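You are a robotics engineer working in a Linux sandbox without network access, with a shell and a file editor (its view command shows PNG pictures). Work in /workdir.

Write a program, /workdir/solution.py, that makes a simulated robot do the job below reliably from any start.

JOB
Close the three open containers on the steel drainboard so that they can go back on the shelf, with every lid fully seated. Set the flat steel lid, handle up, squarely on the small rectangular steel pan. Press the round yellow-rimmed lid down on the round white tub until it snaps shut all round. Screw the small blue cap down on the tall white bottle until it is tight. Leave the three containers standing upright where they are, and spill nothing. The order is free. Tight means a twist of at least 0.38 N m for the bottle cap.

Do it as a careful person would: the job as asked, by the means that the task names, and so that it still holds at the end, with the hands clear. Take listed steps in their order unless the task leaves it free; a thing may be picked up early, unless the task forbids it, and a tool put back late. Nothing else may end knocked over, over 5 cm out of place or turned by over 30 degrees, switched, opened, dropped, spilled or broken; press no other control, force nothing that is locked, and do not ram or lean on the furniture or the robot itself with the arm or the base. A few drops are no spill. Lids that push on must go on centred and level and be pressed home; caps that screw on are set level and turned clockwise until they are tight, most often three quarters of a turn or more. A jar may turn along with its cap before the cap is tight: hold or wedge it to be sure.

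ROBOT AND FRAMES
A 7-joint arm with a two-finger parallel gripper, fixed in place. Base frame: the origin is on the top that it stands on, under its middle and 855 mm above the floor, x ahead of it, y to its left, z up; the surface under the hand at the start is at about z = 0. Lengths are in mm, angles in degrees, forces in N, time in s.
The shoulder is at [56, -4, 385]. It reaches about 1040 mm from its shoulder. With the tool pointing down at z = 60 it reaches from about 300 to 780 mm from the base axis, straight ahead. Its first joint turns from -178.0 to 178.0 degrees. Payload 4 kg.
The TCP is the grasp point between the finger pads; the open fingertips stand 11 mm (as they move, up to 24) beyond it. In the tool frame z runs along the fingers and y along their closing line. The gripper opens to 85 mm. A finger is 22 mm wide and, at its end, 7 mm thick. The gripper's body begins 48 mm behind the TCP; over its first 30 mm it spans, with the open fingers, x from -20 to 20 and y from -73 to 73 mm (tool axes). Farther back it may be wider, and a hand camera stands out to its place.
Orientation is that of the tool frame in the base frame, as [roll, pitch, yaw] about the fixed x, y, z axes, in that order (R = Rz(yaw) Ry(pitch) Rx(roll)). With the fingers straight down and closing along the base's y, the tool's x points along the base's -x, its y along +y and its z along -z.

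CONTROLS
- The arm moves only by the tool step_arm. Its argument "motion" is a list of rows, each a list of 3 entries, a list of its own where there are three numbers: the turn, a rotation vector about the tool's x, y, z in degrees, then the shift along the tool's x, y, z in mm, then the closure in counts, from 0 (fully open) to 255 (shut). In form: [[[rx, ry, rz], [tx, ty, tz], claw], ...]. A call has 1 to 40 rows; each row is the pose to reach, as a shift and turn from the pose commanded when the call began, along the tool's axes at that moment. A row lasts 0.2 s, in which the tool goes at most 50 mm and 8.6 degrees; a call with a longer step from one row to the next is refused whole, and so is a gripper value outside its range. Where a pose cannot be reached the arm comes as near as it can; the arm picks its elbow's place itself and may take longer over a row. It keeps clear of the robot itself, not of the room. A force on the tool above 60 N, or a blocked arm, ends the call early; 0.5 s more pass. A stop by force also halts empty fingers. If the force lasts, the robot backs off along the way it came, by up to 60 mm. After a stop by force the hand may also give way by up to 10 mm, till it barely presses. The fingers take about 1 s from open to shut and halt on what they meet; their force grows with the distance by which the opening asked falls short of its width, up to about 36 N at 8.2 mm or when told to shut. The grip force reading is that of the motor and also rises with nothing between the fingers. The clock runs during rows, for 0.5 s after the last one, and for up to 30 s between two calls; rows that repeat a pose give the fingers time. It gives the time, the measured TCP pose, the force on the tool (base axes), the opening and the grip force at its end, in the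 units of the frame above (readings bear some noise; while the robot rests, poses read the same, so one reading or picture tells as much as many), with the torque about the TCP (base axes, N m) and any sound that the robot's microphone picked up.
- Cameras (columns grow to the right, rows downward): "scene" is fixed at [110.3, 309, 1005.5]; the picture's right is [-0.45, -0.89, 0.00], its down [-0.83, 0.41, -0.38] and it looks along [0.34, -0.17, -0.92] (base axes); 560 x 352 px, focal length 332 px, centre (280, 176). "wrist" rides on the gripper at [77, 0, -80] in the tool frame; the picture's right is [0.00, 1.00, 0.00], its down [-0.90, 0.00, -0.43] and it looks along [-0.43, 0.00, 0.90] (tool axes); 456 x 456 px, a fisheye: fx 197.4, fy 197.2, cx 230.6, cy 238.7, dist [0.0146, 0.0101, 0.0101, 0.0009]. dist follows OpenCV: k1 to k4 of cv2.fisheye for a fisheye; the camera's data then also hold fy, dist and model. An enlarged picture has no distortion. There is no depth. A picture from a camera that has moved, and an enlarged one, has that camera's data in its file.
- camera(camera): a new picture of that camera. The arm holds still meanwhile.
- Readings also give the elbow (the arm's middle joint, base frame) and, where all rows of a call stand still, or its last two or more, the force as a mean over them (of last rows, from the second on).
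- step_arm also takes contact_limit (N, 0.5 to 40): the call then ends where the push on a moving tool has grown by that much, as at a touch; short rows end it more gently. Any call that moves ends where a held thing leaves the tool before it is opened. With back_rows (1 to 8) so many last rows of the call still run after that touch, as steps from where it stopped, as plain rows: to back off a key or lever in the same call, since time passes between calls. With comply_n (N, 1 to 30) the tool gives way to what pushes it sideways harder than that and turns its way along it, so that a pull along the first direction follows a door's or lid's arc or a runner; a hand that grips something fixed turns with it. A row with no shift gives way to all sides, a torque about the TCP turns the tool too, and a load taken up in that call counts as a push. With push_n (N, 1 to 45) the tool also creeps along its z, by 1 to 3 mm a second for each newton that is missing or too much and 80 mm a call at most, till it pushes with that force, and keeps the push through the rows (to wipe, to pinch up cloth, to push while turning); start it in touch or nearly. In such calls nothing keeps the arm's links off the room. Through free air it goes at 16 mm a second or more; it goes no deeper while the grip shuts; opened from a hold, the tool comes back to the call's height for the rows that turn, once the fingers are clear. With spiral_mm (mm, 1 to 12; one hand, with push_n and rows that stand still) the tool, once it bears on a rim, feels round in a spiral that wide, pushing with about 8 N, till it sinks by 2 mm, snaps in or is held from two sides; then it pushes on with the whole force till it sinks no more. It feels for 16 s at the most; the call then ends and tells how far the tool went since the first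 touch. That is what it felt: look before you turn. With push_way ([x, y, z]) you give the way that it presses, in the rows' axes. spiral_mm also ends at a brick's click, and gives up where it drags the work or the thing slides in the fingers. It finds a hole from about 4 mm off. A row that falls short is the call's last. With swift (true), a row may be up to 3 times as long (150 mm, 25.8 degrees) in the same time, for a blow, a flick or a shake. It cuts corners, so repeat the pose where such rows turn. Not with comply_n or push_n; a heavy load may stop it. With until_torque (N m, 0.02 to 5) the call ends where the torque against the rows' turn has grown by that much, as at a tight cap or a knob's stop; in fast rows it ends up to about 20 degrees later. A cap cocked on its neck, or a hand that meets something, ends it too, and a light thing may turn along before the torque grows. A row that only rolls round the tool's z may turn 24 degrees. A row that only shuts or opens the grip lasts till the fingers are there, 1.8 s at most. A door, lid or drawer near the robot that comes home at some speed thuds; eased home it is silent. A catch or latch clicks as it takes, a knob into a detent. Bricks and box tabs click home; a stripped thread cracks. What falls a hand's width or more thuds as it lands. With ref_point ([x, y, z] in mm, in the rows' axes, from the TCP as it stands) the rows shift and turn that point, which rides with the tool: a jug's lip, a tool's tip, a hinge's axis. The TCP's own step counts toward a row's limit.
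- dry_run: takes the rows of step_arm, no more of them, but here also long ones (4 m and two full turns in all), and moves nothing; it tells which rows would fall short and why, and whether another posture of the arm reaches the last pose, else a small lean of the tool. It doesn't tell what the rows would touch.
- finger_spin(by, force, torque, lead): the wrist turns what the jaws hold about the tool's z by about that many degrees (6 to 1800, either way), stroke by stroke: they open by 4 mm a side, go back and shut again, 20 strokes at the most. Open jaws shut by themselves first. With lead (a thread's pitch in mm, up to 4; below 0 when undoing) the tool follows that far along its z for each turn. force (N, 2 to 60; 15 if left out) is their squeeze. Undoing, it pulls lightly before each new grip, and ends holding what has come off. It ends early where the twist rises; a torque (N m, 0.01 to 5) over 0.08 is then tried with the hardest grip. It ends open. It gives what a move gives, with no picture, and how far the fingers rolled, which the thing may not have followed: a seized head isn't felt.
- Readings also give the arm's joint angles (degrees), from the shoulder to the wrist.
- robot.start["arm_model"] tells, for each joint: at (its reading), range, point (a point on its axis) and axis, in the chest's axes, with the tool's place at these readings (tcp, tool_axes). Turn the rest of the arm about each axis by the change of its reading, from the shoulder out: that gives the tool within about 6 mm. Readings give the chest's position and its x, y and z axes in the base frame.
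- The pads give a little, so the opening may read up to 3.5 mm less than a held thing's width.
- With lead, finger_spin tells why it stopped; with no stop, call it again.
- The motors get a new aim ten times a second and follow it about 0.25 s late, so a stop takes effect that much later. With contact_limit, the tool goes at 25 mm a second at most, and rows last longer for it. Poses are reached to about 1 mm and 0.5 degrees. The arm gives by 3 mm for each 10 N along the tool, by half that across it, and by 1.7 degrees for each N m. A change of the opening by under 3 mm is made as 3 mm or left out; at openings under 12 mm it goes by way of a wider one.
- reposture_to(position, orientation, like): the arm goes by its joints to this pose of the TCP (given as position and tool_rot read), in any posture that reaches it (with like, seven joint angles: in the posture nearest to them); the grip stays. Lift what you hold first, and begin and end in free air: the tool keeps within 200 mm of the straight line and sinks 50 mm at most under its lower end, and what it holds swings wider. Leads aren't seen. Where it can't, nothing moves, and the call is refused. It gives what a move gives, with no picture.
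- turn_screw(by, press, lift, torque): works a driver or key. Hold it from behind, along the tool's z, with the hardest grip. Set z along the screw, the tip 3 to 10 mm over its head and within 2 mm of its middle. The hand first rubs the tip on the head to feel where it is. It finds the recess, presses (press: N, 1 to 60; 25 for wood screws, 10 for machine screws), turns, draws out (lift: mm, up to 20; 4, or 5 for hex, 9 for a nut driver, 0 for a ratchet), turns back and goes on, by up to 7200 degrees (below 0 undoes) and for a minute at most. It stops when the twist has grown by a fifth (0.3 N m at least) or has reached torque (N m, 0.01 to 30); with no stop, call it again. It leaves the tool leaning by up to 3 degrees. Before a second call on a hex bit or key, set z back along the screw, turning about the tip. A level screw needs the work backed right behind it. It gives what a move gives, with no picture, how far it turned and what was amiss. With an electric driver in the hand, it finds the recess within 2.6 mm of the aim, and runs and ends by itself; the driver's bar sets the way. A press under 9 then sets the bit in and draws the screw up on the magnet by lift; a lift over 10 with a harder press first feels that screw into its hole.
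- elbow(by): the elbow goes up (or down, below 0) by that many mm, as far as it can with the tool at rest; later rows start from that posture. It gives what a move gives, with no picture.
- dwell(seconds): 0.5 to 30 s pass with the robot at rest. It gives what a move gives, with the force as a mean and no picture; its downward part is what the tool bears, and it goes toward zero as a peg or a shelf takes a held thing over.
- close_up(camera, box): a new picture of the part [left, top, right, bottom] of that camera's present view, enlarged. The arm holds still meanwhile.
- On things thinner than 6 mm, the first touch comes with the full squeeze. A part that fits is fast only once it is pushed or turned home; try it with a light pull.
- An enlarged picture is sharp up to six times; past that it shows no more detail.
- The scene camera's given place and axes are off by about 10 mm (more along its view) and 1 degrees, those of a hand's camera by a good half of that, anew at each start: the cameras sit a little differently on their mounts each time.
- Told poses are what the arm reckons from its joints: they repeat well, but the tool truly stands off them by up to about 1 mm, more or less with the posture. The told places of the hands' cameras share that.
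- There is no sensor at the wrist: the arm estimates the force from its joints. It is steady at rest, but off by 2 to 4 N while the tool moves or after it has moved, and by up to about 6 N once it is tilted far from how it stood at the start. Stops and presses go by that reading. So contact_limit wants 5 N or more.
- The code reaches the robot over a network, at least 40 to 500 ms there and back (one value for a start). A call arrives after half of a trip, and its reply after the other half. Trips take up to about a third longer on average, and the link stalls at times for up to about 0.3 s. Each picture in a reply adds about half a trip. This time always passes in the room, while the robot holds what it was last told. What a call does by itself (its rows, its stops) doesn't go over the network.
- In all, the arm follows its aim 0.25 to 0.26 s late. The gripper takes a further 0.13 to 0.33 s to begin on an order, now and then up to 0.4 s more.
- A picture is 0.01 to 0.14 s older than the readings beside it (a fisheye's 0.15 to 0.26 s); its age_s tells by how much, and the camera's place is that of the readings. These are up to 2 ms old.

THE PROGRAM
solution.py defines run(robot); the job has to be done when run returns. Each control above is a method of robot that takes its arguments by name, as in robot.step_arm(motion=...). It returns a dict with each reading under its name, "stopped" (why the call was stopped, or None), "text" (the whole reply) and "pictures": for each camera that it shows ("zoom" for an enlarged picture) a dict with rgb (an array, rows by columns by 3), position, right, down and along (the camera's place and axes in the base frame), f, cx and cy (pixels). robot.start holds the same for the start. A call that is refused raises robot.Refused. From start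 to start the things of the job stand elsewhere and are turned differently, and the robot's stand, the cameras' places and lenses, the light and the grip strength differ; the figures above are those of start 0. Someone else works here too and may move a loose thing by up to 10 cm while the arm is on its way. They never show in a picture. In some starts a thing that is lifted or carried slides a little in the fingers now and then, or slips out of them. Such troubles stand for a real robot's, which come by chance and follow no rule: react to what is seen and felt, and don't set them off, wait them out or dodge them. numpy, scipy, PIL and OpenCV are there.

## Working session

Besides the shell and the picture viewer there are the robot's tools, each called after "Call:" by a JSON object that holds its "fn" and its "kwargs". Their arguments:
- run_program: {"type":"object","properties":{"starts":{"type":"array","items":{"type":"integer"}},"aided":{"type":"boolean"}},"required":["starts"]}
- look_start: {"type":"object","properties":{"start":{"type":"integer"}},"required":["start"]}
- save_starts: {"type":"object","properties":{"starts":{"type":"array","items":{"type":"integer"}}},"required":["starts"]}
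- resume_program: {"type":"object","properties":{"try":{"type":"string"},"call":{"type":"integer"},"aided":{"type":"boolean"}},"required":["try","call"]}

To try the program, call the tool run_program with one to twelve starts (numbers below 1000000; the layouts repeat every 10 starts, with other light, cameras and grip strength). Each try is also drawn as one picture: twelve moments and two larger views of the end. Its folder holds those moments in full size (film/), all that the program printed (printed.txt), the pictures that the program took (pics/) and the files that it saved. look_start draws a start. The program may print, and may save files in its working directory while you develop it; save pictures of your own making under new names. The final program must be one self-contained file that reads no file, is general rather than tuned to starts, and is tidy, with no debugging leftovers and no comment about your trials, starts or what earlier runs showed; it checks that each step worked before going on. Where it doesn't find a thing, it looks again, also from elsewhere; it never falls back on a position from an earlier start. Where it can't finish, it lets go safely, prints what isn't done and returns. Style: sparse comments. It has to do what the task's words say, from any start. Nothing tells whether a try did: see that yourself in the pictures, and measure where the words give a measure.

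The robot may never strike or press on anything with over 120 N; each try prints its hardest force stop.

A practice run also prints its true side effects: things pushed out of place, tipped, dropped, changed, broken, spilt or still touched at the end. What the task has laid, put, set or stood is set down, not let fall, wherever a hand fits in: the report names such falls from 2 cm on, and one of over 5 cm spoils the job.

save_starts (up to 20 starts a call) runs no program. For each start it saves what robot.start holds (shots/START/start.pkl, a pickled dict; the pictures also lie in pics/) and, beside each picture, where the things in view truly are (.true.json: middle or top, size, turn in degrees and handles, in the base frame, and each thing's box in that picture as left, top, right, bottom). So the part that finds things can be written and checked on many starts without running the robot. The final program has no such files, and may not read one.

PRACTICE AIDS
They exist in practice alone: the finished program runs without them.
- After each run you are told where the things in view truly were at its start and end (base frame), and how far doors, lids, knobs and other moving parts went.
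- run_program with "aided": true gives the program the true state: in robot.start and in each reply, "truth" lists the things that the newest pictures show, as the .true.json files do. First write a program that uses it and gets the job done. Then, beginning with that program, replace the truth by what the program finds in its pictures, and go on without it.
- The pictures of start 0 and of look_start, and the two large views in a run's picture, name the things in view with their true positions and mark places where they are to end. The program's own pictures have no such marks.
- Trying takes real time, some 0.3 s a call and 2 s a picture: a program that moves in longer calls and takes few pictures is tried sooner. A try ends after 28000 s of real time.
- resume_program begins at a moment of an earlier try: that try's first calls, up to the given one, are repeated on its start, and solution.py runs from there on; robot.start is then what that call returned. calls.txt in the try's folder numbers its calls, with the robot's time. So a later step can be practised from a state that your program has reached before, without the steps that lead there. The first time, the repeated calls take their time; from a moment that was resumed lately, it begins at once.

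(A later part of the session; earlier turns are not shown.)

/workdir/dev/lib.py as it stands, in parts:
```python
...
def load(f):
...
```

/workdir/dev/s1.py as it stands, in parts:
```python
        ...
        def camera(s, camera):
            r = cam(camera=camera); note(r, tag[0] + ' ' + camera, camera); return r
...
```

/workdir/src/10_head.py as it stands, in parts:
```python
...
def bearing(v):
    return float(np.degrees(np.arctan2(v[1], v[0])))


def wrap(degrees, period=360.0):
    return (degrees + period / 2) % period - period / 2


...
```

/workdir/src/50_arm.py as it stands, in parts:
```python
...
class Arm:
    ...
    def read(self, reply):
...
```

```bash
cd /workdir; cat runs/031_start11/printed.txt | cut -c1-220
```

```text
[0] t0 survey
[41] t69 calibrate
  [76] t131 sight tub r30 ok sc 0.52 sh 0.97 err [ 0.2 -1.2 -0. ] z 54.0 tilt 0 cam 237
[76] t131 slide_lid_over_edge
  [81] t140 sight yellow lid r30 ok sc 0.61 sh 1.00 err [ 0.1 -0.7 -0. ] z 5.0 tilt 0 cam 149
  bottle strayed?
  [86] t145 sight bottle r30 ok sc 0.52 sh 0.86 err [ 0.  -0.5 -0. ] z 119.0 tilt 0 cam 298
  [89] t149 sight yellow lid r30 ok sc 0.61 sh 1.00 err [-0.  -0.4  0. ] z 5.0 tilt 0 cam 149
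  [94] t158 sight yellow lid r12 ok sc 0.53 sh 0.87 err [ 0.1 -0.2 -0. ] z 5.0 tilt 0 cam 46
  [102] t172 sight yellow lid r30 ok sc 0.62 sh 1.00 err [ 0.2 -0.8 -0. ] z 5.0 tilt 0 cam 149
  [106] t177 sight yellow lid r30 ok sc 0.62 sh 1.00 err [ 0.1 -0.7  0. ] z 5.0 tilt 0 cam 150
  [111] t185 sight yellow lid r12 ok sc 0.53 sh 0.80 err [-0.1 -0.6 -0. ] z 5.0 tilt 0 cam 47
  [119] t199 sight yellow lid r30 ok sc 0.62 sh 1.00 err [ 0.1 -1.1  0. ] z 5.0 tilt 0 cam 149
[119] t199 pinch_lid
  [127] t211 sight yellow lid r12 ok sc 0.57 sh 0.69 err [-0.4 -4.9 -0. ] z 5.0 tilt 0 cam 170
[136] t234 lay_lid
  [144] t245 sight tub r12 ok sc 0.52 sh 0.92 err [-0.6 -1.7 -0. ] z 54.0 tilt 0 cam 230
  [145] in hand yellow lid: shift [-1.3  1.3  0. ] tilt 10 true 10 err [-1.2  1.5 -0.5] w 9.2
  [147] in hand yellow lid: shift [-2.   1.8  0.5] tilt 11 true 11 err [-1.8  1.9 -0.3] w 9.2
[154] t264 press_lid
  [161] t276 sight yellow lid r30 ok sc 0.61 sh 0.69 err [-0.9  0.5 -0. ] z 110.0 tilt 5 cam 250
slope [0.5 2.2 0. ]
  [186] t326 sight yellow lid r30 ok sc 0.62 sh 0.96 err [-0.5  0.2  0. ] z 110.0 tilt 5 cam 252
  bottle strayed?
  [192] t333 sight bottle r30 ok sc 0.52 sh 0.86 err [-0.1 -0.8 -0. ] z 119.0 tilt 0 cam 298
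  [199] t344 sight yellow lid r30 ok sc 0.62 sh 1.00 err [-0.5  0.1 -0. ] z 110.0 tilt 5 cam 251
slope [-0.6  2.3  0. ]
  [222] step_arm ['heard: snap'] None [600.8, 128.6, 136.1] 0.0
  [226] t395 sight yellow lid r30 ok sc 0.62 sh 1.00 err [ 0.1 -0.9  0. ] z 107.0 tilt 0 cam 251
  bottle strayed?
  [234] t405 sight bottle r30 ok sc 0.52 sh 0.84 err [ 0.1 -0.5 -0. ] z 119.0 tilt 0 cam 298
  [239] t414 sight yellow lid r30 ok sc 0.62 sh 1.00 err [ 0.1 -0.9  0. ] z 107.0 tilt 0 cam 250
slope [-0.  0.  0.]
tub True [111.1 111.5 111.3 111.2 111.1 111.  111.1]
  !! moved soda crystals tub [597.0, 137.0, 54.0] [588.0, 139.0, 54.0]
  [300] t542 sight pan r30 ok sc 0.45 sh 0.92 err [ 0.9 -0.7 -0. ] z 33.0 tilt 0 cam 245
[300] t542 take_plate
  [307] t552 sight steel lid r30 ok sc 0.38 sh 0.87 err [ 0.7 -0.4  0.6] z 18.0 tilt 0 cam 163
  [312] t560 sight steel lid r12 FAIL sc 0.00 sh 0.20 err [49.  48.1 -2.7] z 18.0 tilt 0 cam 68
Trouble: the steel lid is no longer in its place
  [319] t573 sight pan r30 ok sc 0.45 sh 0.93 err [ 0.7 -0.6  0. ] z 33.0 tilt 0 cam 245
[319] t573 take_plate
  [326] t584 sight steel lid r30 FAIL sc 0.11 sh 0.38 err [ 3.9  3.  -4. ] z 18.0 tilt 0 cam 164
  [327] t584 sight steel lid r115 ok sc 0.22 sh 0.63 err [-0.5 -0.9  0. ] z 18.0 tilt 0 cam 164
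  [335] t602 sight steel lid r30 ok sc 0.45 sh 0.99 err [ 0.2  0.1 -0. ] z 18.0 tilt 0 cam 223
  [339] t612 sight steel lid r12 ok sc 0.25 sh 0.65 err [ 1.1 -0.9  0. ] z 18.0 tilt 0 cam 67
  [353] t632 sight pan r30 ok sc 0.24 sh 0.44 err [-0.4 -1.4  0.2] z 33.0 tilt 0 cam 185
[355] t636 set_plate
  !! moved sixth size steel pan [520.0, 347.0, 33.0] [514.0, 349.0, 33.0]
  [363] t650 sight steel lid r30 FAIL sc 0.33 sh 0.48 err [21.3 -7.1  4. ] z 89.0 tilt 26 cam 228
  [364] t650 sight steel lid r115 FAIL sc 0.34 sh 0.42 err [19.5 -5.8  2.4] z 89.0 tilt 26 cam 228
  [371] t662 sight steel lid r30 FAIL sc 0.31 sh 0.49 err [21.3 -6.9  4. ] z 89.0 tilt 26 cam 228
  [372] t662 sight steel lid r115 FAIL sc 0.35 sh 0.42 err [ 13.8 -10.6  -5.9] z 89.0 tilt 26 cam 228
Trouble: the steel lid is not where it was seen
[375] t668 survey
  [423] t743 sight steel lid r30 FAIL sc 0.17 sh 0.40 err [-546.7  148.1   67.6] z 89.0 tilt 26 cam 229
  [424] t743 sight steel lid r115 FAIL sc 0.29 sh 0.38 err [-516.1   76.6   68.3] z 89.0 tilt 26 cam 229
  [429] t752 sight steel lid r30 FAIL sc 0.18 sh 0.40 err [-545.   148.    67.6] z 89.0 tilt 26 cam 228
  [430] t752 sight steel lid r115 FAIL sc 0.24 sh 0.34 err [-515.    76.4   68.2] z 89.0 tilt 26 cam 228
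Trouble: the steel lid is not where it was seen
[433] t758 survey
  [473] t826 sight steel lid r30 FAIL sc 0.28 sh 0.37 err [-547.3   10.4   68.1] z 89.0 tilt 26 cam 229
  [474] t826 sight steel lid r115 FAIL sc 0.26 sh 0.29 err [-520.    10.2   65.8] z 89.0 tilt 26 cam 229
  [484] t847 sight steel lid r30 FAIL sc 0.27 sh 0.40 err [-544.5   11.4   67.2] z 89.0 tilt 26 cam 229
  [485] t847 sight steel lid r115 FAIL sc 0.26 sh 0.37 err [-548.3   15.2   67.4] z 89.0 tilt 26 cam 229
Trouble: the steel lid is not where it was seen
[487] t851 survey
  [531] t922 sight steel lid r30 FAIL sc 0.20 sh 0.30 err [ 14.4 -11.    4.3] z 89.0 tilt 26 cam 228
  [532] t922 sight steel lid r115 FAIL sc 0.39 sh 0.39 err [ 15.  -12.7  -6.6] z 89.0 tilt 26 cam 228
  [537] t931 sight steel lid r30 FAIL sc 0.24 sh 0.29 err [ 13.1 -12.4   4.7] z 89.0 tilt 26 cam 229
  [538] t931 sight steel lid r115 FAIL sc 0.36 sh 0.35 err [ 14.5 -12.8  -5.1] z 89.0 tilt 26 cam 229
Trouble: the steel lid is not where it was seen
[541] t937 survey
  [588] t1015 sight steel lid r30 FAIL sc 0.19 sh 0.23 err [-456.4    3.1   70.5] z 89.0 tilt 26 cam 228
  [589] t1015 sight steel lid r115 FAIL sc 0.26 sh 0.17 err [-516.3   -5.8  -12.2] z 89.0 tilt 26 cam 228
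  [599] t1037 sight steel lid r30 FAIL sc 0.18 sh 0.23 err [-453.4    4.2   70. ] z 89.0 tilt 26 cam 228
  [600] t1037 sight steel lid r115 FAIL sc 0.28 sh 0.39 err [-515.9   23.1  -23.2] z 89.0 tilt 26 cam 228
Trouble: the steel lid is not where it was seen
[603] t1043 survey
  [648] t1115 sight bottle r30 ok sc 0.51 sh 0.86 err [-0.5 -0.5 -0. ] z 119.0 tilt 0 cam 298
[648] t1115 take_cap
  [654] t1125 sight blue cap r30 ok sc 0.61 sh 1.00 err [ 0.  -0.5 -0. ] z 9.0 tilt 0 cam 128
  [662] t1135 sight blue cap r12 ok sc 0.61 sh 1.00 err [0.  0.5 0. ] z 9.0 tilt 0 cam 53
[668] t1145 set_cap
  [672] t1150 sight bottle r30 ok sc 0.52 sh 0.84 err [-0.2 -0.5 -0. ] z 119.0 tilt 0 cam 298
  [676] in hand blue cap: shift [-0.6  0.1 -0.9] tilt 2 true 1 err [ 0.2  0.3 -0.5] w 44.8
set True [0.5 0.3 0.7]
  == set_cap: turned 0 cap [345.0, 80.0, 235.0] tilt 0 bottle [345.0, 80.0] yaw -157.0
[682] t1166 run_cap_down
  [687] t1174 sight blue cap r30 ok sc 0.61 sh 1.00 err [ 0.1 -0.3 -0. ] z 235.0 tilt 0 cam 353
  [691] t1178 sight blue cap r12 ok sc 0.51 sh 0.72 err [-1.4  1.8 -0. ] z 235.0 tilt 0 cam 278
stroke [ 0.9  0.6 -1.7] [ 0.2 -0.1  0.1] 44.8
stroke [ 1.6  0.1 -3.7] [ 0.1 -0.1  0.3] 44.8
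  == run_cap_down: turned 249 cap [347.0, 80.0, 232.0] tilt 0 bottle [347.0, 80.0] yaw -163.0
[708] t1211 tighten_cap
  [714] t1221 sight blue cap r30 ok sc 0.61 sh 1.00 err [-0.8 -0.4  0. ] z 232.0 tilt 0 cam 353
  [728] t1248 sight blue cap r12 ok sc 0.58 sh 0.98 err [ 2. -2.  0.] z 232.0 tilt 0 cam 315
flat touch True [-0.3 -0.2  0.2] [-0.9 -1.2 -0.5]
  push [-0.9 -1.  21.6]
  push [-1.5 -2.2 43. ]
  push [-3.2 -5.4 44.2]
  push [-3.5 -3.5 43.7]
  push [-2.4 -2.9 43.4]
  push [-2.8 -3.7 43.7]
  push [-3.  -4.8 44.3]
  [738] step_arm [] stopped in row 3: the arm was blocked (hand on something outside); the commanded pose is now the measured one [361.2, 63.4, 252.7] 36.0
  push [-2.9 -1.3  0. ]
swung [ 0.3 -4.1  5.4] 36.0 None
Trouble: the blue cap is not tight
[740] t1271 survey
[781] t1338 tighten_cap
  [787] t1346 sight blue cap r30 ok sc 0.61 sh 1.00 err [ 0.2 -0.5  0. ] z 232.0 tilt 0 cam 352
  [800] t1370 sight blue cap r12 ok sc 0.57 sh 0.90 err [ 1.7 -2.4  0. ] z 232.0 tilt 0 cam 315
flat touch True [-0.4 -0.7  0.1] [-2.9 -1.8 -0.2]
  push [-3.3 -5.8 23.8]
  push [-0.9 -2.5 42.6]
  push [-6.2 -6.2 45.4]
  push [-4.3 -3.9 44.2]
  push [-7.2 -4.5 45.3]
  push [-5.1 -3.6 44.2]
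  push [-6.1 -4.1 45. ]
  push [-8.9 -3.8 46.7]
swung [ 2.4 -1.  51.1] 36.0 None
  == tighten_cap: turned 268 cap [349.0, 80.0, 232.0] tilt 0 bottle [349.0, 80.0] yaw -171.0
Not closed: the pan.
calls 814 time 1394.1 cpu 81
```

```bash
cd /workdir; cat runs/031_start6/printed.txt | cut -c1-220
```

```text
[0] t0 survey
[30] t51 calibrate
  [66] t112 sight tub r30 ok sc 0.54 sh 0.93 err [ 0.4 -0.4 -0. ] z 54.0 tilt 0 cam 236
[66] t112 slide_lid_over_edge
  [74] t126 sight yellow lid r30 ok sc 0.62 sh 1.00 err [ 0.4 -0.3 -0. ] z 5.0 tilt 0 cam 149
  [78] t133 sight yellow lid r12 ok sc 0.49 sh 0.73 err [-0.1 -0.1 -0. ] z 5.0 tilt 0 cam 46
  [81] step_arm [] stopped in row 5: the force on the tool passed its limit at 60 N (the readings are from after the stop); the c [403.2, 37.9, 33.4] 0.0
  [88] t150 sight yellow lid r30 FAIL sc 0.06 sh 0.07 err [  30.8 -100.3    0. ] z 5.0 tilt 0 cam 149
  [89] t150 sight yellow lid r115 ok sc 0.60 sh 0.70 err [ 0.7 -0.4  0. ] z 5.0 tilt 0 cam 149
  [94] t156 sight yellow lid r30 ok sc 0.61 sh 1.00 err [ 0.1 -0.3  0. ] z 5.0 tilt 0 cam 150
  [98] t164 sight yellow lid r12 ok sc 0.49 sh 0.78 err [-0.1  0.3 -0. ] z 5.0 tilt 0 cam 46
  [101] step_arm [] stopped in row 7: the force on the tool passed its limit at 60 N (the readings are from after the stop); the c [409.4, -11.3, 33.4] 0.0
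  [107] t181 sight yellow lid r30 FAIL sc 0.03 sh 0.07 err [ 29.2 -81.6  -0. ] z 5.0 tilt 0 cam 150
  [108] t181 sight yellow lid r115 ok sc 0.60 sh 0.75 err [ 0.9 -0.8  0. ] z 5.0 tilt 0 cam 150
  [112] t186 sight yellow lid r30 ok sc 0.61 sh 1.00 err [ 0.5  0.1 -0. ] z 5.0 tilt 0 cam 149
  [115] t193 sight yellow lid r12 ok sc 0.50 sh 0.80 err [ 0.2  0.5 -0. ] z 5.0 tilt 0 cam 46
  [123] t208 sight yellow lid r30 ok sc 0.56 sh 0.91 err [ 0.2 -0.1  0. ] z 5.0 tilt 0 cam 149
  [127] t213 sight yellow lid r30 ok sc 0.62 sh 1.00 err [ 0.1 -0.6  0. ] z 5.0 tilt 0 cam 150
[127] t213 pinch_lid
  [133] t223 sight yellow lid r12 ok sc 0.58 sh 0.84 err [-1.7 -3.1 -0. ] z 5.0 tilt 0 cam 170
[143] t247 lay_lid
  [148] t254 sight tub r12 ok sc 0.45 sh 0.76 err [-0.8 -1.6  0. ] z 54.0 tilt 0 cam 230
  [149] in hand yellow lid: shift [-2.7  2.3  1.5] tilt 11 true 10 err [-2.4  2.2  2. ] w 9.6
  [153] in hand yellow lid: shift [-2.7  2.   1. ] tilt 11 true 11 err [-1.9  1.2  1.3] w 9.6
[159] t276 press_lid
  [166] t287 sight yellow lid r30 FAIL sc 0.61 sh 0.62 err [ 0.2 -0.5 -0. ] z 111.0 tilt 4 cam 251
  [167] t287 sight yellow lid r115 ok sc 0.60 sh 0.62 err [0.3 0.1 0. ] z 111.0 tilt 4 cam 251
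  [170] t292 sight yellow lid r30 FAIL sc 0.61 sh 0.65 err [ 0.2 -0.3  0. ] z 111.0 tilt 4 cam 251
  [171] t292 sight yellow lid r115 ok sc 0.61 sh 0.62 err [0.3 0.2 0. ] z 111.0 tilt 4 cam 251
  [174] t296 sight yellow lid r30 FAIL sc 0.61 sh 0.63 err [-0.  -0.4  0. ] z 111.0 tilt 4 cam 251
  [175] t296 sight yellow lid r115 ok sc 0.61 sh 0.62 err [0.1 0.3 0. ] z 111.0 tilt 4 cam 251
  [180] t303 sight yellow lid r30 FAIL sc 0.61 sh 0.58 err [-0.  -0.1  0. ] z 111.0 tilt 4 cam 251
  [181] t303 sight yellow lid r115 ok sc 0.60 sh 0.62 err [0.1 0.6 0. ] z 111.0 tilt 4 cam 251
  [184] t308 sight yellow lid r30 FAIL sc 0.61 sh 0.58 err [0.7 1.3 0. ] z 111.0 tilt 4 cam 251
  [185] t308 sight yellow lid r115 ok sc 0.60 sh 0.62 err [0.3 0.5 0. ] z 111.0 tilt 4 cam 251
  [188] t312 sight yellow lid r30 FAIL sc 0.61 sh 0.59 err [0.5 1.3 0. ] z 111.0 tilt 4 cam 251
  [189] t312 sight yellow lid r115 ok sc 0.60 sh 0.61 err [-0.   0.5  0. ] z 111.0 tilt 4 cam 251
Trouble: the yellow lid is not where it was seen
[190] t315 survey
  [232] t387 sight tub r30 FAIL sc 0.28 sh 0.25 err [148.1 -48.   -0. ] z 54.0 tilt 0 cam 237
  [233] t387 sight tub r115 FAIL sc 0.29 sh 0.31 err [144.7 -52.8  -0. ] z 54.0 tilt 0 cam 237
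  [238] t396 sight tub r30 FAIL sc 0.31 sh 0.28 err [145.8 -56.2   0. ] z 54.0 tilt 0 cam 237
  [239] t396 sight tub r115 FAIL sc 0.33 sh 0.20 err [150.7 -53.9  -0. ] z 54.0 tilt 0 cam 237
Trouble: the tub is not where it was seen
[242] t402 survey
  [286] t479 sight tub r30 FAIL sc 0.24 sh 0.28 err [155.8 205.5  -0. ] z 54.0 tilt 0 cam 237
  [287] t479 sight tub r115 FAIL sc 0.30 sh 0.33 err [161.5 216.1   0. ] z 54.0 tilt 0 cam 237
  [292] t488 sight tub r30 FAIL sc 0.25 sh 0.40 err [135.7 230.2  -0. ] z 54.0 tilt 0 cam 237
  [293] t488 sight tub r115 FAIL sc 0.28 sh 0.25 err [163.3 220.7   0. ] z 54.0 tilt 0 cam 237
Trouble: the tub is not where it was seen
[295] t492 survey
  [342] t572 sight tub r30 FAIL sc 0.05 sh 0.17 err [254.6  -5.3  -0. ] z 54.0 tilt 0 cam 237
  [343] t572 sight tub r115 FAIL sc 0.18 sh 0.26 err [224.6  27.2  -0. ] z 54.0 tilt 0 cam 237
  [348] t582 sight tub r30 FAIL sc 0.07 sh 0.21 err [253.7 -65.4  -0. ] z 54.0 tilt 0 cam 298
  [349] t582 sight tub r115 FAIL sc 0.20 sh 0.24 err [190.8  37.9  -0. ] z 54.0 tilt 0 cam 298
Trouble: the tub is not where it was seen
[349] t582 survey
  [392] t653 sight tub r30 FAIL sc 0.06 sh 0.22 err [ 249.5 -187.3   -0. ] z 54.0 tilt 0 cam 236
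  [393] t653 sight tub r115 FAIL sc 0.15 sh 0.18 err [ 184.6 -265.5   -0. ] z 54.0 tilt 0 cam 236
  [402] t675 sight tub r30 FAIL sc 0.05 sh 0.25 err [ 254.6 -189.8   -0. ] z 54.0 tilt 0 cam 237
  [403] t675 sight tub r115 FAIL sc 0.12 sh 0.12 err [ 236.1 -201.    -0. ] z 54.0 tilt 0 cam 237
Trouble: the tub is not where it was seen
[406] t681 survey
  [453] t764 sight tub r30 FAIL sc 0.13 sh 0.17 err [-434.7   47.4   -0. ] z 54.0 tilt 0 cam 237
  [454] t764 sight tub r115 FAIL sc 0.25 sh 0.21 err [-434.   139.8   -0. ] z 54.0 tilt 0 cam 237
  [461] t774 sight tub r30 FAIL sc 0.10 sh 0.23 err [-437.3   48.8   -0. ] z 54.0 tilt 0 cam 237
  [462] t774 sight tub r115 FAIL sc 0.23 sh 0.21 err [-434.   136.3   -0. ] z 54.0 tilt 0 cam 237
Trouble: the tub is not where it was seen
[465] t780 survey
  [497] t831 sight pan r30 ok sc 0.44 sh 0.86 err [-0.3 -0.5  0. ] z 33.0 tilt 0 cam 245
[497] t831 take_plate
  [503] t841 sight steel lid r30 ok sc 0.38 sh 0.81 err [ 0.4 -0.6 -0.2] z 18.0 tilt 0 cam 164
  [506] t848 sight steel lid r12 ok sc 0.33 sh 0.70 err [-0.2 -1.5 -0.3] z 18.0 tilt 0 cam 67
  [518] t867 sight pan r30 ok sc 0.28 sh 0.51 err [ 0.6 -1.   0.2] z 33.0 tilt 0 cam 185
[520] t871 set_plate
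  [529] t887 sight steel lid r30 ok sc 0.36 sh 0.70 err [ 0.1 -0.4 -0.4] z 83.0 tilt 0 cam 228
plate [-0.5  0.5  0.4]
  [537] t898 sight bottle r30 ok sc 0.58 sh 0.95 err [-0.2 -0.6  0. ] z 119.0 tilt 0 cam 298
[537] t898 take_cap
Trouble: no room for the arm
[538] t900 survey
  [575] t965 sight bottle r30 FAIL sc 0.13 sh 0.14 err [-371.1   -8.4    0. ] z 119.0 tilt 0 cam 298
  [576] t965 sight bottle r115 FAIL sc 0.18 sh 0.23 err [-304.7   26.2    0. ] z 119.0 tilt 0 cam 298
  [582] t974 sight bottle r30 FAIL sc 0.14 sh 0.16 err [-372.5  -12.9    0. ] z 119.0 tilt 0 cam 298
  [583] t974 sight bottle r115 FAIL sc 0.16 sh 0.20 err [-306.1   19.7    0. ] z 119.0 tilt 0 cam 298
Trouble: the bottle is not where it was seen
[583] t974 survey
  [621] t1030 sight bottle r30 FAIL sc 0.12 sh 0.15 err [-334.4  243.4    0. ] z 119.0 tilt 0 cam 298
  [622] t1030 sight bottle r115 FAIL sc 0.24 sh 0.29 err [-217.3  268.6    0. ] z 119.0 tilt 0 cam 298
  [627] t1039 sight bottle r30 FAIL sc 0.12 sh 0.17 err [-340.1  264.4    0. ] z 119.0 tilt 0 cam 298
  [628] t1039 sight bottle r115 FAIL sc 0.25 sh 0.17 err [-443.9  293.5    0. ] z 119.0 tilt 0 cam 298
Trouble: the bottle is not where it was seen
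[628] t1039 survey
  [665] t1094 sight bottle r30 ok sc 0.56 sh 0.95 err [-0.1 -0.   0. ] z 119.0 tilt 0 cam 298
[665] t1094 take_cap
Trouble: no room for the arm
[666] t1096 survey
  [704] t1156 sight bottle r30 ok sc 0.56 sh 0.95 err [-0.1 -0.1 -0. ] z 119.0 tilt 0 cam 298
[704] t1156 take_cap
Trouble: no room for the arm
[705] t1158 survey
  [740] t1217 sight bottle r30 FAIL sc 0.16 sh 0.16 err [-370.8   -8.9    0. ] z 119.0 tilt 0 cam 298
  [741] t1217 sight bottle r115 FAIL sc 0.16 sh 0.17 err [-304.3   25.7    0. ] z 119.0 tilt 0 cam 298
  [746] t1225 sight bottle r30 FAIL sc 0.13 sh 0.15 err [-372.9  -12.7    0. ] z 119.0 tilt 0 cam 298
  [747] t1225 sight bottle r115 FAIL sc 0.18 sh 0.25 err [-306.8   19.3    0. ] z 119.0 tilt 0 cam 298
Trouble: the bottle is not where it was seen
Not closed: the tub, the bottle.
calls 747 time 1225.0 cpu 112
```

```bash
cd /workdir; sed -n 338,364p runs/031_start11/calls.txt | cut -c1-400; ls runs/031_start11/pics | sed -n 1,400p | tr '\n' ' ' | cut -c1-3000
```

```text
338 611.6 s step_arm
339 611.8 s close_up
340 614.0 s step_arm
341 615.1 s step_arm
342 617.0 s step_arm
343 618.7 s step_arm
344 620.8 s step_arm
345 621.8 s step_arm
346 622.9 s step_arm
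347 625.8 s reposture_to
348 627.3 s reposture_to
349 628.8 s reposture_to
350 629.9 s step_arm
351 630.9 s step_arm
352 632.0 s step_arm
353 632.1 s close_up
354 634.8 s step_arm
355 635.8 s step_arm
356 639.5 s step_arm
357 640.6 s step_arm
358 643.3 s step_arm
359 645.3 s step_arm
360 646.8 s step_arm
361 648.8 s reposture_to
362 649.9 s step_arm
363 650.0 s close_up
364 650.4 s camera
000_scene.json 000_scene.png 000_wrist.json 000_wrist.png 008_wrist.json 008_wrist.png 017_wrist.json 017_wrist.png 024_wrist.json 024_wrist.png 041_wrist.json 041_wrist.png 047_wrist.json 047_wrist.png 052_wrist.json 052_wrist.png 059_zoom.json 059_zoom.png 065_zoom.json 065_zoom.png 077_zoom.json 077_zoom.png 084_zoom.json 084_zoom.png 089_zoom.json 089_zoom.png 096_zoom.json 096_zoom.png 102_zoom.json 102_zoom.png 103_wrist.json 103_wrist.png 108_zoom.json 108_zoom.png 111_zoom.json 111_zoom.png 117_zoom.json 117_zoom.png 127_zoom.json 127_zoom.png 131_zoom.json 131_zoom.png 137_zoom.json 137_zoom.png 146_zoom.json 146_zoom.png 155_zoom.json 155_zoom.png 175_zoom.json 175_zoom.png 176_zoom.json 176_zoom.png 178_zoom.json 178_zoom.png 193_zoom.json 193_zoom.png 221_zoom.json 221_zoom.png 222_wrist.json 222_wrist.png 228_zoom.json 228_zoom.png 235_zoom.json 235_zoom.png 265_zoom.json 265_zoom.png 266_wrist.json 266_wrist.png 273_zoom.json 273_zoom.png 279_zoom.json 279_zoom.png 345_zoom.json 345_zoom.png 352_zoom.json 352_zoom.png 357_zoom.json 357_zoom.png 365_zoom.json 365_zoom.png 372_zoom.json 372_zoom.png 373_wrist.json 373_wrist.png 382_zoom.json 382_zoom.png 386_zoom.json 386_zoom.png 401_zoom.json 401_zoom.png 411_zoom.json 411_zoom.png 412_wrist.json 412_wrist.png 420_zoom.json 420_zoom.png 421_wrist.json 421_wrist.png 429_wrist.json 429_wrist.png 433_wrist.json 433_wrist.png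 440_wrist.json 440_wrist.png 454_wrist.json 454_wrist.png 460_wrist.json 460_wrist.png 466_wrist.json 466_wrist.png 474_zoom.json 474_zoom.png 475_wrist.json 475_wrist.png 480_zoom.json 480_zoom.png 481_wrist.json 481_wrist.png 488_wrist.json 488_wrist.png 495_wrist.json 495_wrist.png 502_wrist.json 502_wrist.png 512_wrist.json 512_wrist.png 516_wrist.json 516_wrist.png 522_wrist.json 522_wrist.png 526_zoom.json 526_zoom.png 527_wrist.json 527_wrist.png 537_zoom.json 537_zoom.png 538_wrist.json 538_wrist.png 544_wrist.json 544_wrist.png 550_wrist.json 550_wrist.png 554_wrist.json 554_wrist.png 565_wrist.json 565_wrist.png 569_wrist.json 569_wrist.png 579_wrist.json 579_wrist.png 586_zoom.json 586_zoom.png 587_wrist.json 587_wrist.png 592_zoom.json 592_zoom.png 593_wrist.json 593_wrist.png 605_wrist.json 605_wrist.png 610_wrist.json 610_wrist.png 614_wrist.json 614_wrist.png 625_wrist.json 625_wrist.png 630_wrist.json 630_wrist.png 638_wrist.json 638_wrist.png 646_zoom.json 646_zoom.png 647_wrist.json 647_wrist.png 657_zoom.json 657_zoom.png 658_wrist.json 658_wrist.png 665_wrist.json 665_wrist.png 669_wrist.json 669_wrist.png 673_wrist.json 673_wrist.png 686_wrist.json 686_wrist.png 692_wrist.json 692_wrist.png 702_wrist.json 702_wrist.png 707_zoom.json 707_zoom.png 714_zoom.json 714_zoom.png 715_wrist.json 715_wrist.png 722_zoom.json 722_zoom.png 732_zoom.json 732_zoom.png 736_zoom.json 736_zoom.png 742_wrist.json 742_wrist.png 747_zoom.json 747_zoom.png 751_zoom.json 751_zoom.png 769_wrist.json 769_wrist.png 775_zoom.json 775_zoom.png 790_zoom.json 790_zoom.png 8
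```

View /workdir/runs/031_start11/film.png

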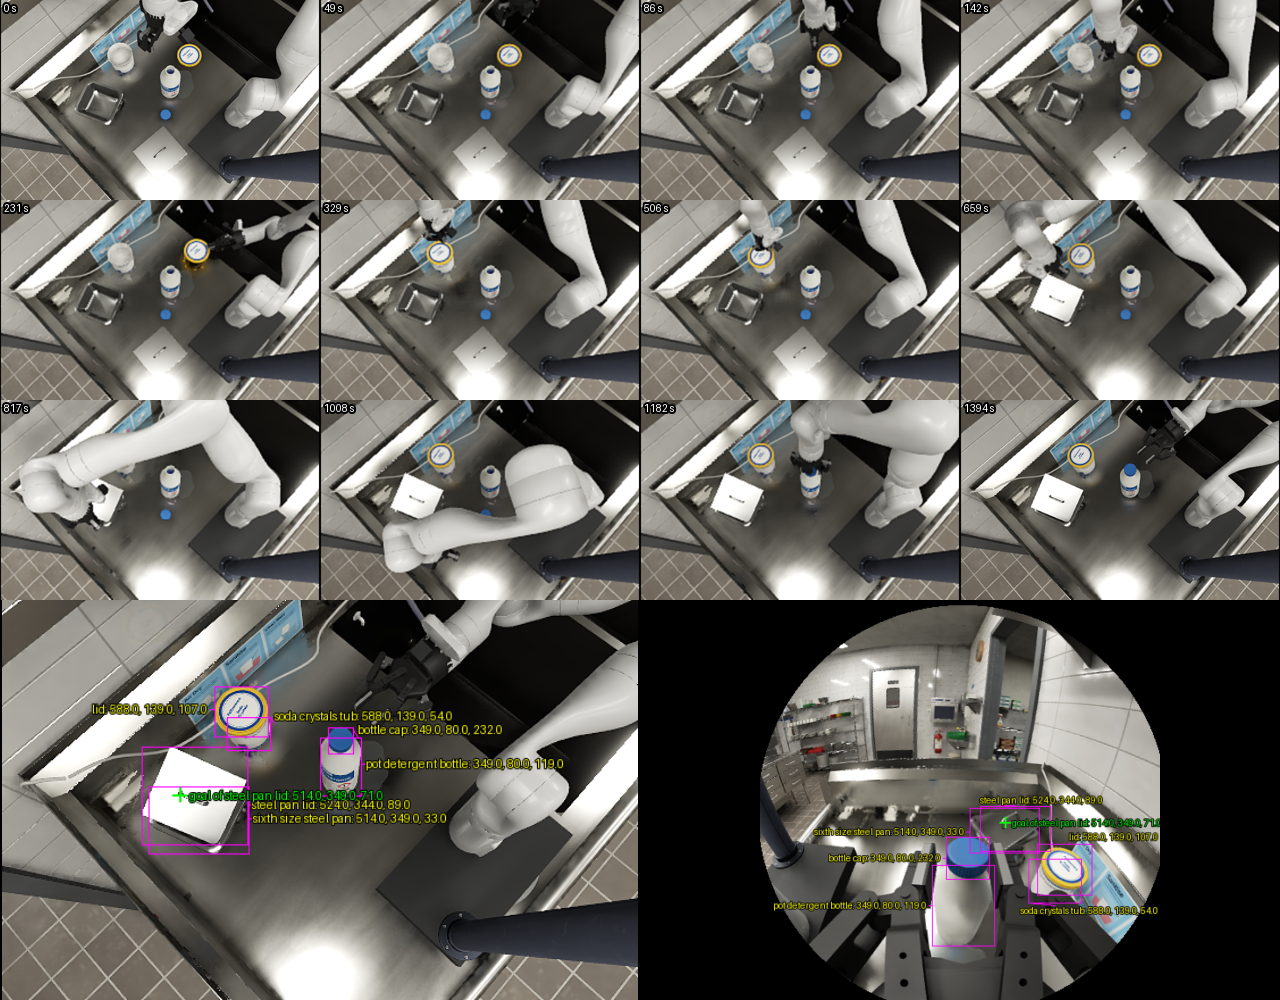

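```bash
cd /workdir; cat dev/mont.py; python dev/mont.py /tmp/m.png runs/031_start11/pics/386_zoom.png runs/031_start11/pics/401_zoom.png runs/031_start11/pics/411_zoom.png runs/031_start11/pics/412_wrist.png; cat > /tmp/a.py <<'E'
exec(open('/workdir/dev/lib.py').read())
for f in sorted(glob.glob('runs/031_*/log.pkl'),key=lambda f:int(f.split('start')[1].split('/')[0])):
    log=pickle.load(open(f,'rb'))
    for k,e in enumerate(log):
        t=e['truth'].get('steel pan lid')
        if e['name']=='pan' and t and t['centre'][2]>100:
            c=(np.array(t['centre'])-e['position'])@e['rotation']
            print(f.split('/')[1],e['call'],c,'tilt',t['tilt'],'yaw',wrap(t['yaw']-bearing(e['rotation'][:,0]),180).round(1))
print(t)
E
python /tmp/a.py
```

```text
import sys
from PIL import Image, ImageDraw
out, cols, size = sys.argv[1], int(sys.argv[2]), int(sys.argv[3]); fs = sys.argv[4:]
ims = [Image.open(f).convert('RGB') for f in fs]
ims = [i.resize((size, int(i.height * size / i.width)), Image.LANCZOS) for i in ims]
h = max(i.height for i in ims)
W = Image.new('RGB', (size * cols, h * ((len(ims) + cols - 1) // cols)))
for k, i in enumerate(ims):
    ImageDraw.Draw(i).text((3, 3), '/'.join(fs[k].split('/')[-3:]).replace('pics/', '')[-36:], fill=(255, 0, 255))
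    W.paste(i, (k % cols * size, k // cols * h))
W.save(out)Traceback (most recent call last):
  File "/workdir/dev/mont.py", line 3, in <module>
    out, cols, size = sys.argv[1], int(sys.argv[2]), int(sys.argv[3]); fs = sys.argv[4:]
                                   ~~~^^^^^^^^^^^^^
ValueError: invalid literal for int() with base 10: 'runs/031_start11/pics/386_zoom.png'
Traceback (most recent call last):
  File "/tmp/a.py", line 8, in <module>
    print(f.split('/')[1],e['call'],c,'tilt',t['tilt'],'yaw',wrap(t['yaw']-bearing(e['rotation'][:,0]),180).round(1))
                                                             ^^^^^^^^^^^^^^^^^^^^^^^^^^^^^^^^^^^^^^^^^^^^^^^^^^^^
AttributeError: 'float' object has no attribute 'round'
```

```bash
cd /workdir; python dev/mont.py /tmp/m.png 4 400 runs/031_start11/pics/386_zoom.png runs/031_start11/pics/401_zoom.png runs/031_start11/pics/411_zoom.png runs/031_start11/pics/412_wrist.png; sed -i 's/,180).round(1))/,180))/' /tmp/a.py; python /tmp/a.py
```

```text
031_start0 284 [ 0.55 -0.16 19.7 ] tilt 0 yaw 0.0
031_start0 384 [ 1.49 -0.27 25.  ] tilt 0 yaw 0.0
031_start0 538 [-0.53  0.07 19.6 ] tilt 1 yaw -0.30000000000001137
031_start0 627 [-0.23  0.19 19.7 ] tilt 0 yaw 0.10000000000002274
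031_start1 439 [ 2.75  0.96 29.59] tilt 2 yaw 0.30000000000001137
031_start2 303 [ 2.38  0.49 29.21] tilt 1 yaw 0.0
031_start3 463 [ 1.02 -0.74 19.8 ] tilt 0 yaw 0.4000000000000057
031_start4 299 [ 0.09  0.45 30.2 ] tilt 1 yaw 0.0999999999999659
031_start5 536 [-0.08 -0.19 25.9 ] tilt 1 yaw 0.20000000000000284
031_start6 518 [-0.53 -0.25 19.8 ] tilt 1 yaw -0.09999999999999432
031_start7 260 [ 0.52  0.17 19.6 ] tilt 0 yaw 0.4000000000000057
031_start8 374 [ 1.04 -0.59 26.11] tilt 0 yaw -0.4000000000000057
031_start9 328 [-0.17 -0.09 20.1 ] tilt 0 yaw -0.30000000000001137
031_start11 353 [ 2.51  5.58 17.31] tilt 36 yaw -1.0
031_start18 369 [-0.27 -1.44 19.9 ] tilt 5 yaw -0.19999999999998863
{'name': 'steel pan lid', 'centre': [633.0, -90.0, 83.0], 'size': [174.0, 160.0, 36.0], 'yaw': 131.0, 'tilt': 0, 'foot_top_z': [65.0, 100.0], 'handles': [[633.0, -90.0, 95.0]]}
```

View /tmp/m.png

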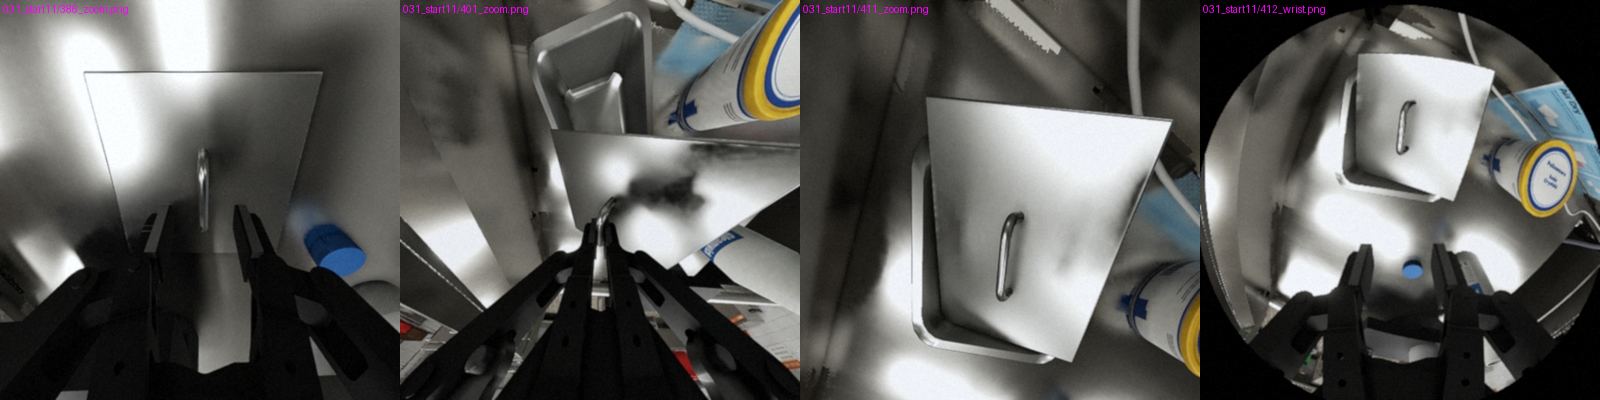

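```bash
cd /workdir; cp solution.py /tmp/sol031.py; cat > solution.py <<'E'
def run(robot):
    s = robot.start
    print(s['position'], s['tool_rot'], s['joint angles'], s['wrist_force'], s['width'])
    for c in ('scene', 'wrist'):
        r = robot.camera(camera=c)
        print([(t['name'], t['centre'], t['tilt']) for t in r['truth'] if 'pan' in t['name']])
E
```

```text
(no output)
```

Call:
{"fn": "resume_program", "kwargs": {"try": "031_start11", "call": 346, "aided": true}}

```text
start 11: the program ran to its end; ended at 623 s after 2 calls; force stops 0; side effects: pan lid is still touched; picture: runs/032_start11/film.png
truly, at the start (base frame, mm): steel pan lid middle [184.0, 315.0, 18.0], turned -96.0 degrees; sixth size steel pan middle [520.0, 347.0, 33.0], turned 23.0 degrees; soda crystals tub middle [597.0, 137.0, 54.0], turned 22.0 degrees; pot detergent bottle middle [346.0, 81.0, 119.0], turned -157.0 degrees
truly, at the end (base frame, mm): steel pan lid middle [154.0, 280.0, 123.0], turned -97.0 degrees; sixth size steel pan middle [520.0, 347.0, 33.0], turned 23.0 degrees; soda crystals tub middle [588.0, 139.0, 54.0], turned 31.0 degrees; pot detergent bottle middle [346.0, 81.0, 119.0], turned -157.0 degrees
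truly, parts that move: left swing spout turns from -70 (shut) to 70 (open) degrees: -38 at the start, -38 to -38 on the way, -38 at the end; left mixer hot tap turns from 0 (shut) to 120 (open) degrees: 0 at the start, 0 to 0 on the way, 0 at the end; left mixer cold tap turns from 0 (shut) to 120 (open) degrees: 0 at the start, 0 to 0 on the way, 0 at the end
[148.0, 278.4, 140.2] [-179.9, 0.1, 83.9] [24.2, 72.9, -88.0, 133.1, 78.5, 76.8, -71.8] [-0.5, -0.6, -3.2] 7.6
[('steel pan lid', [154.0, 280.0, 123.0], 35), ('sixth size steel pan', [520.0, 347.0, 33.0], 0)]
[('steel pan lid', [154.0, 280.0, 123.0], 35), ('sixth size steel pan', [520.0, 347.0, 33.0], 0)]
```

```bash
cd /workdir; ls runs/032_start11/pics | tail -5; python dev/mont.py /tmp/m.png 2 800 $(ls runs/032_start11/pics/*.png | tail -2) runs/031_start11/pics/382_zoom.png runs/031_start11/pics/373_wrist.png
```

```text
395_scene.json
395_scene.png
396_wrist.json
396_wrist.png
```

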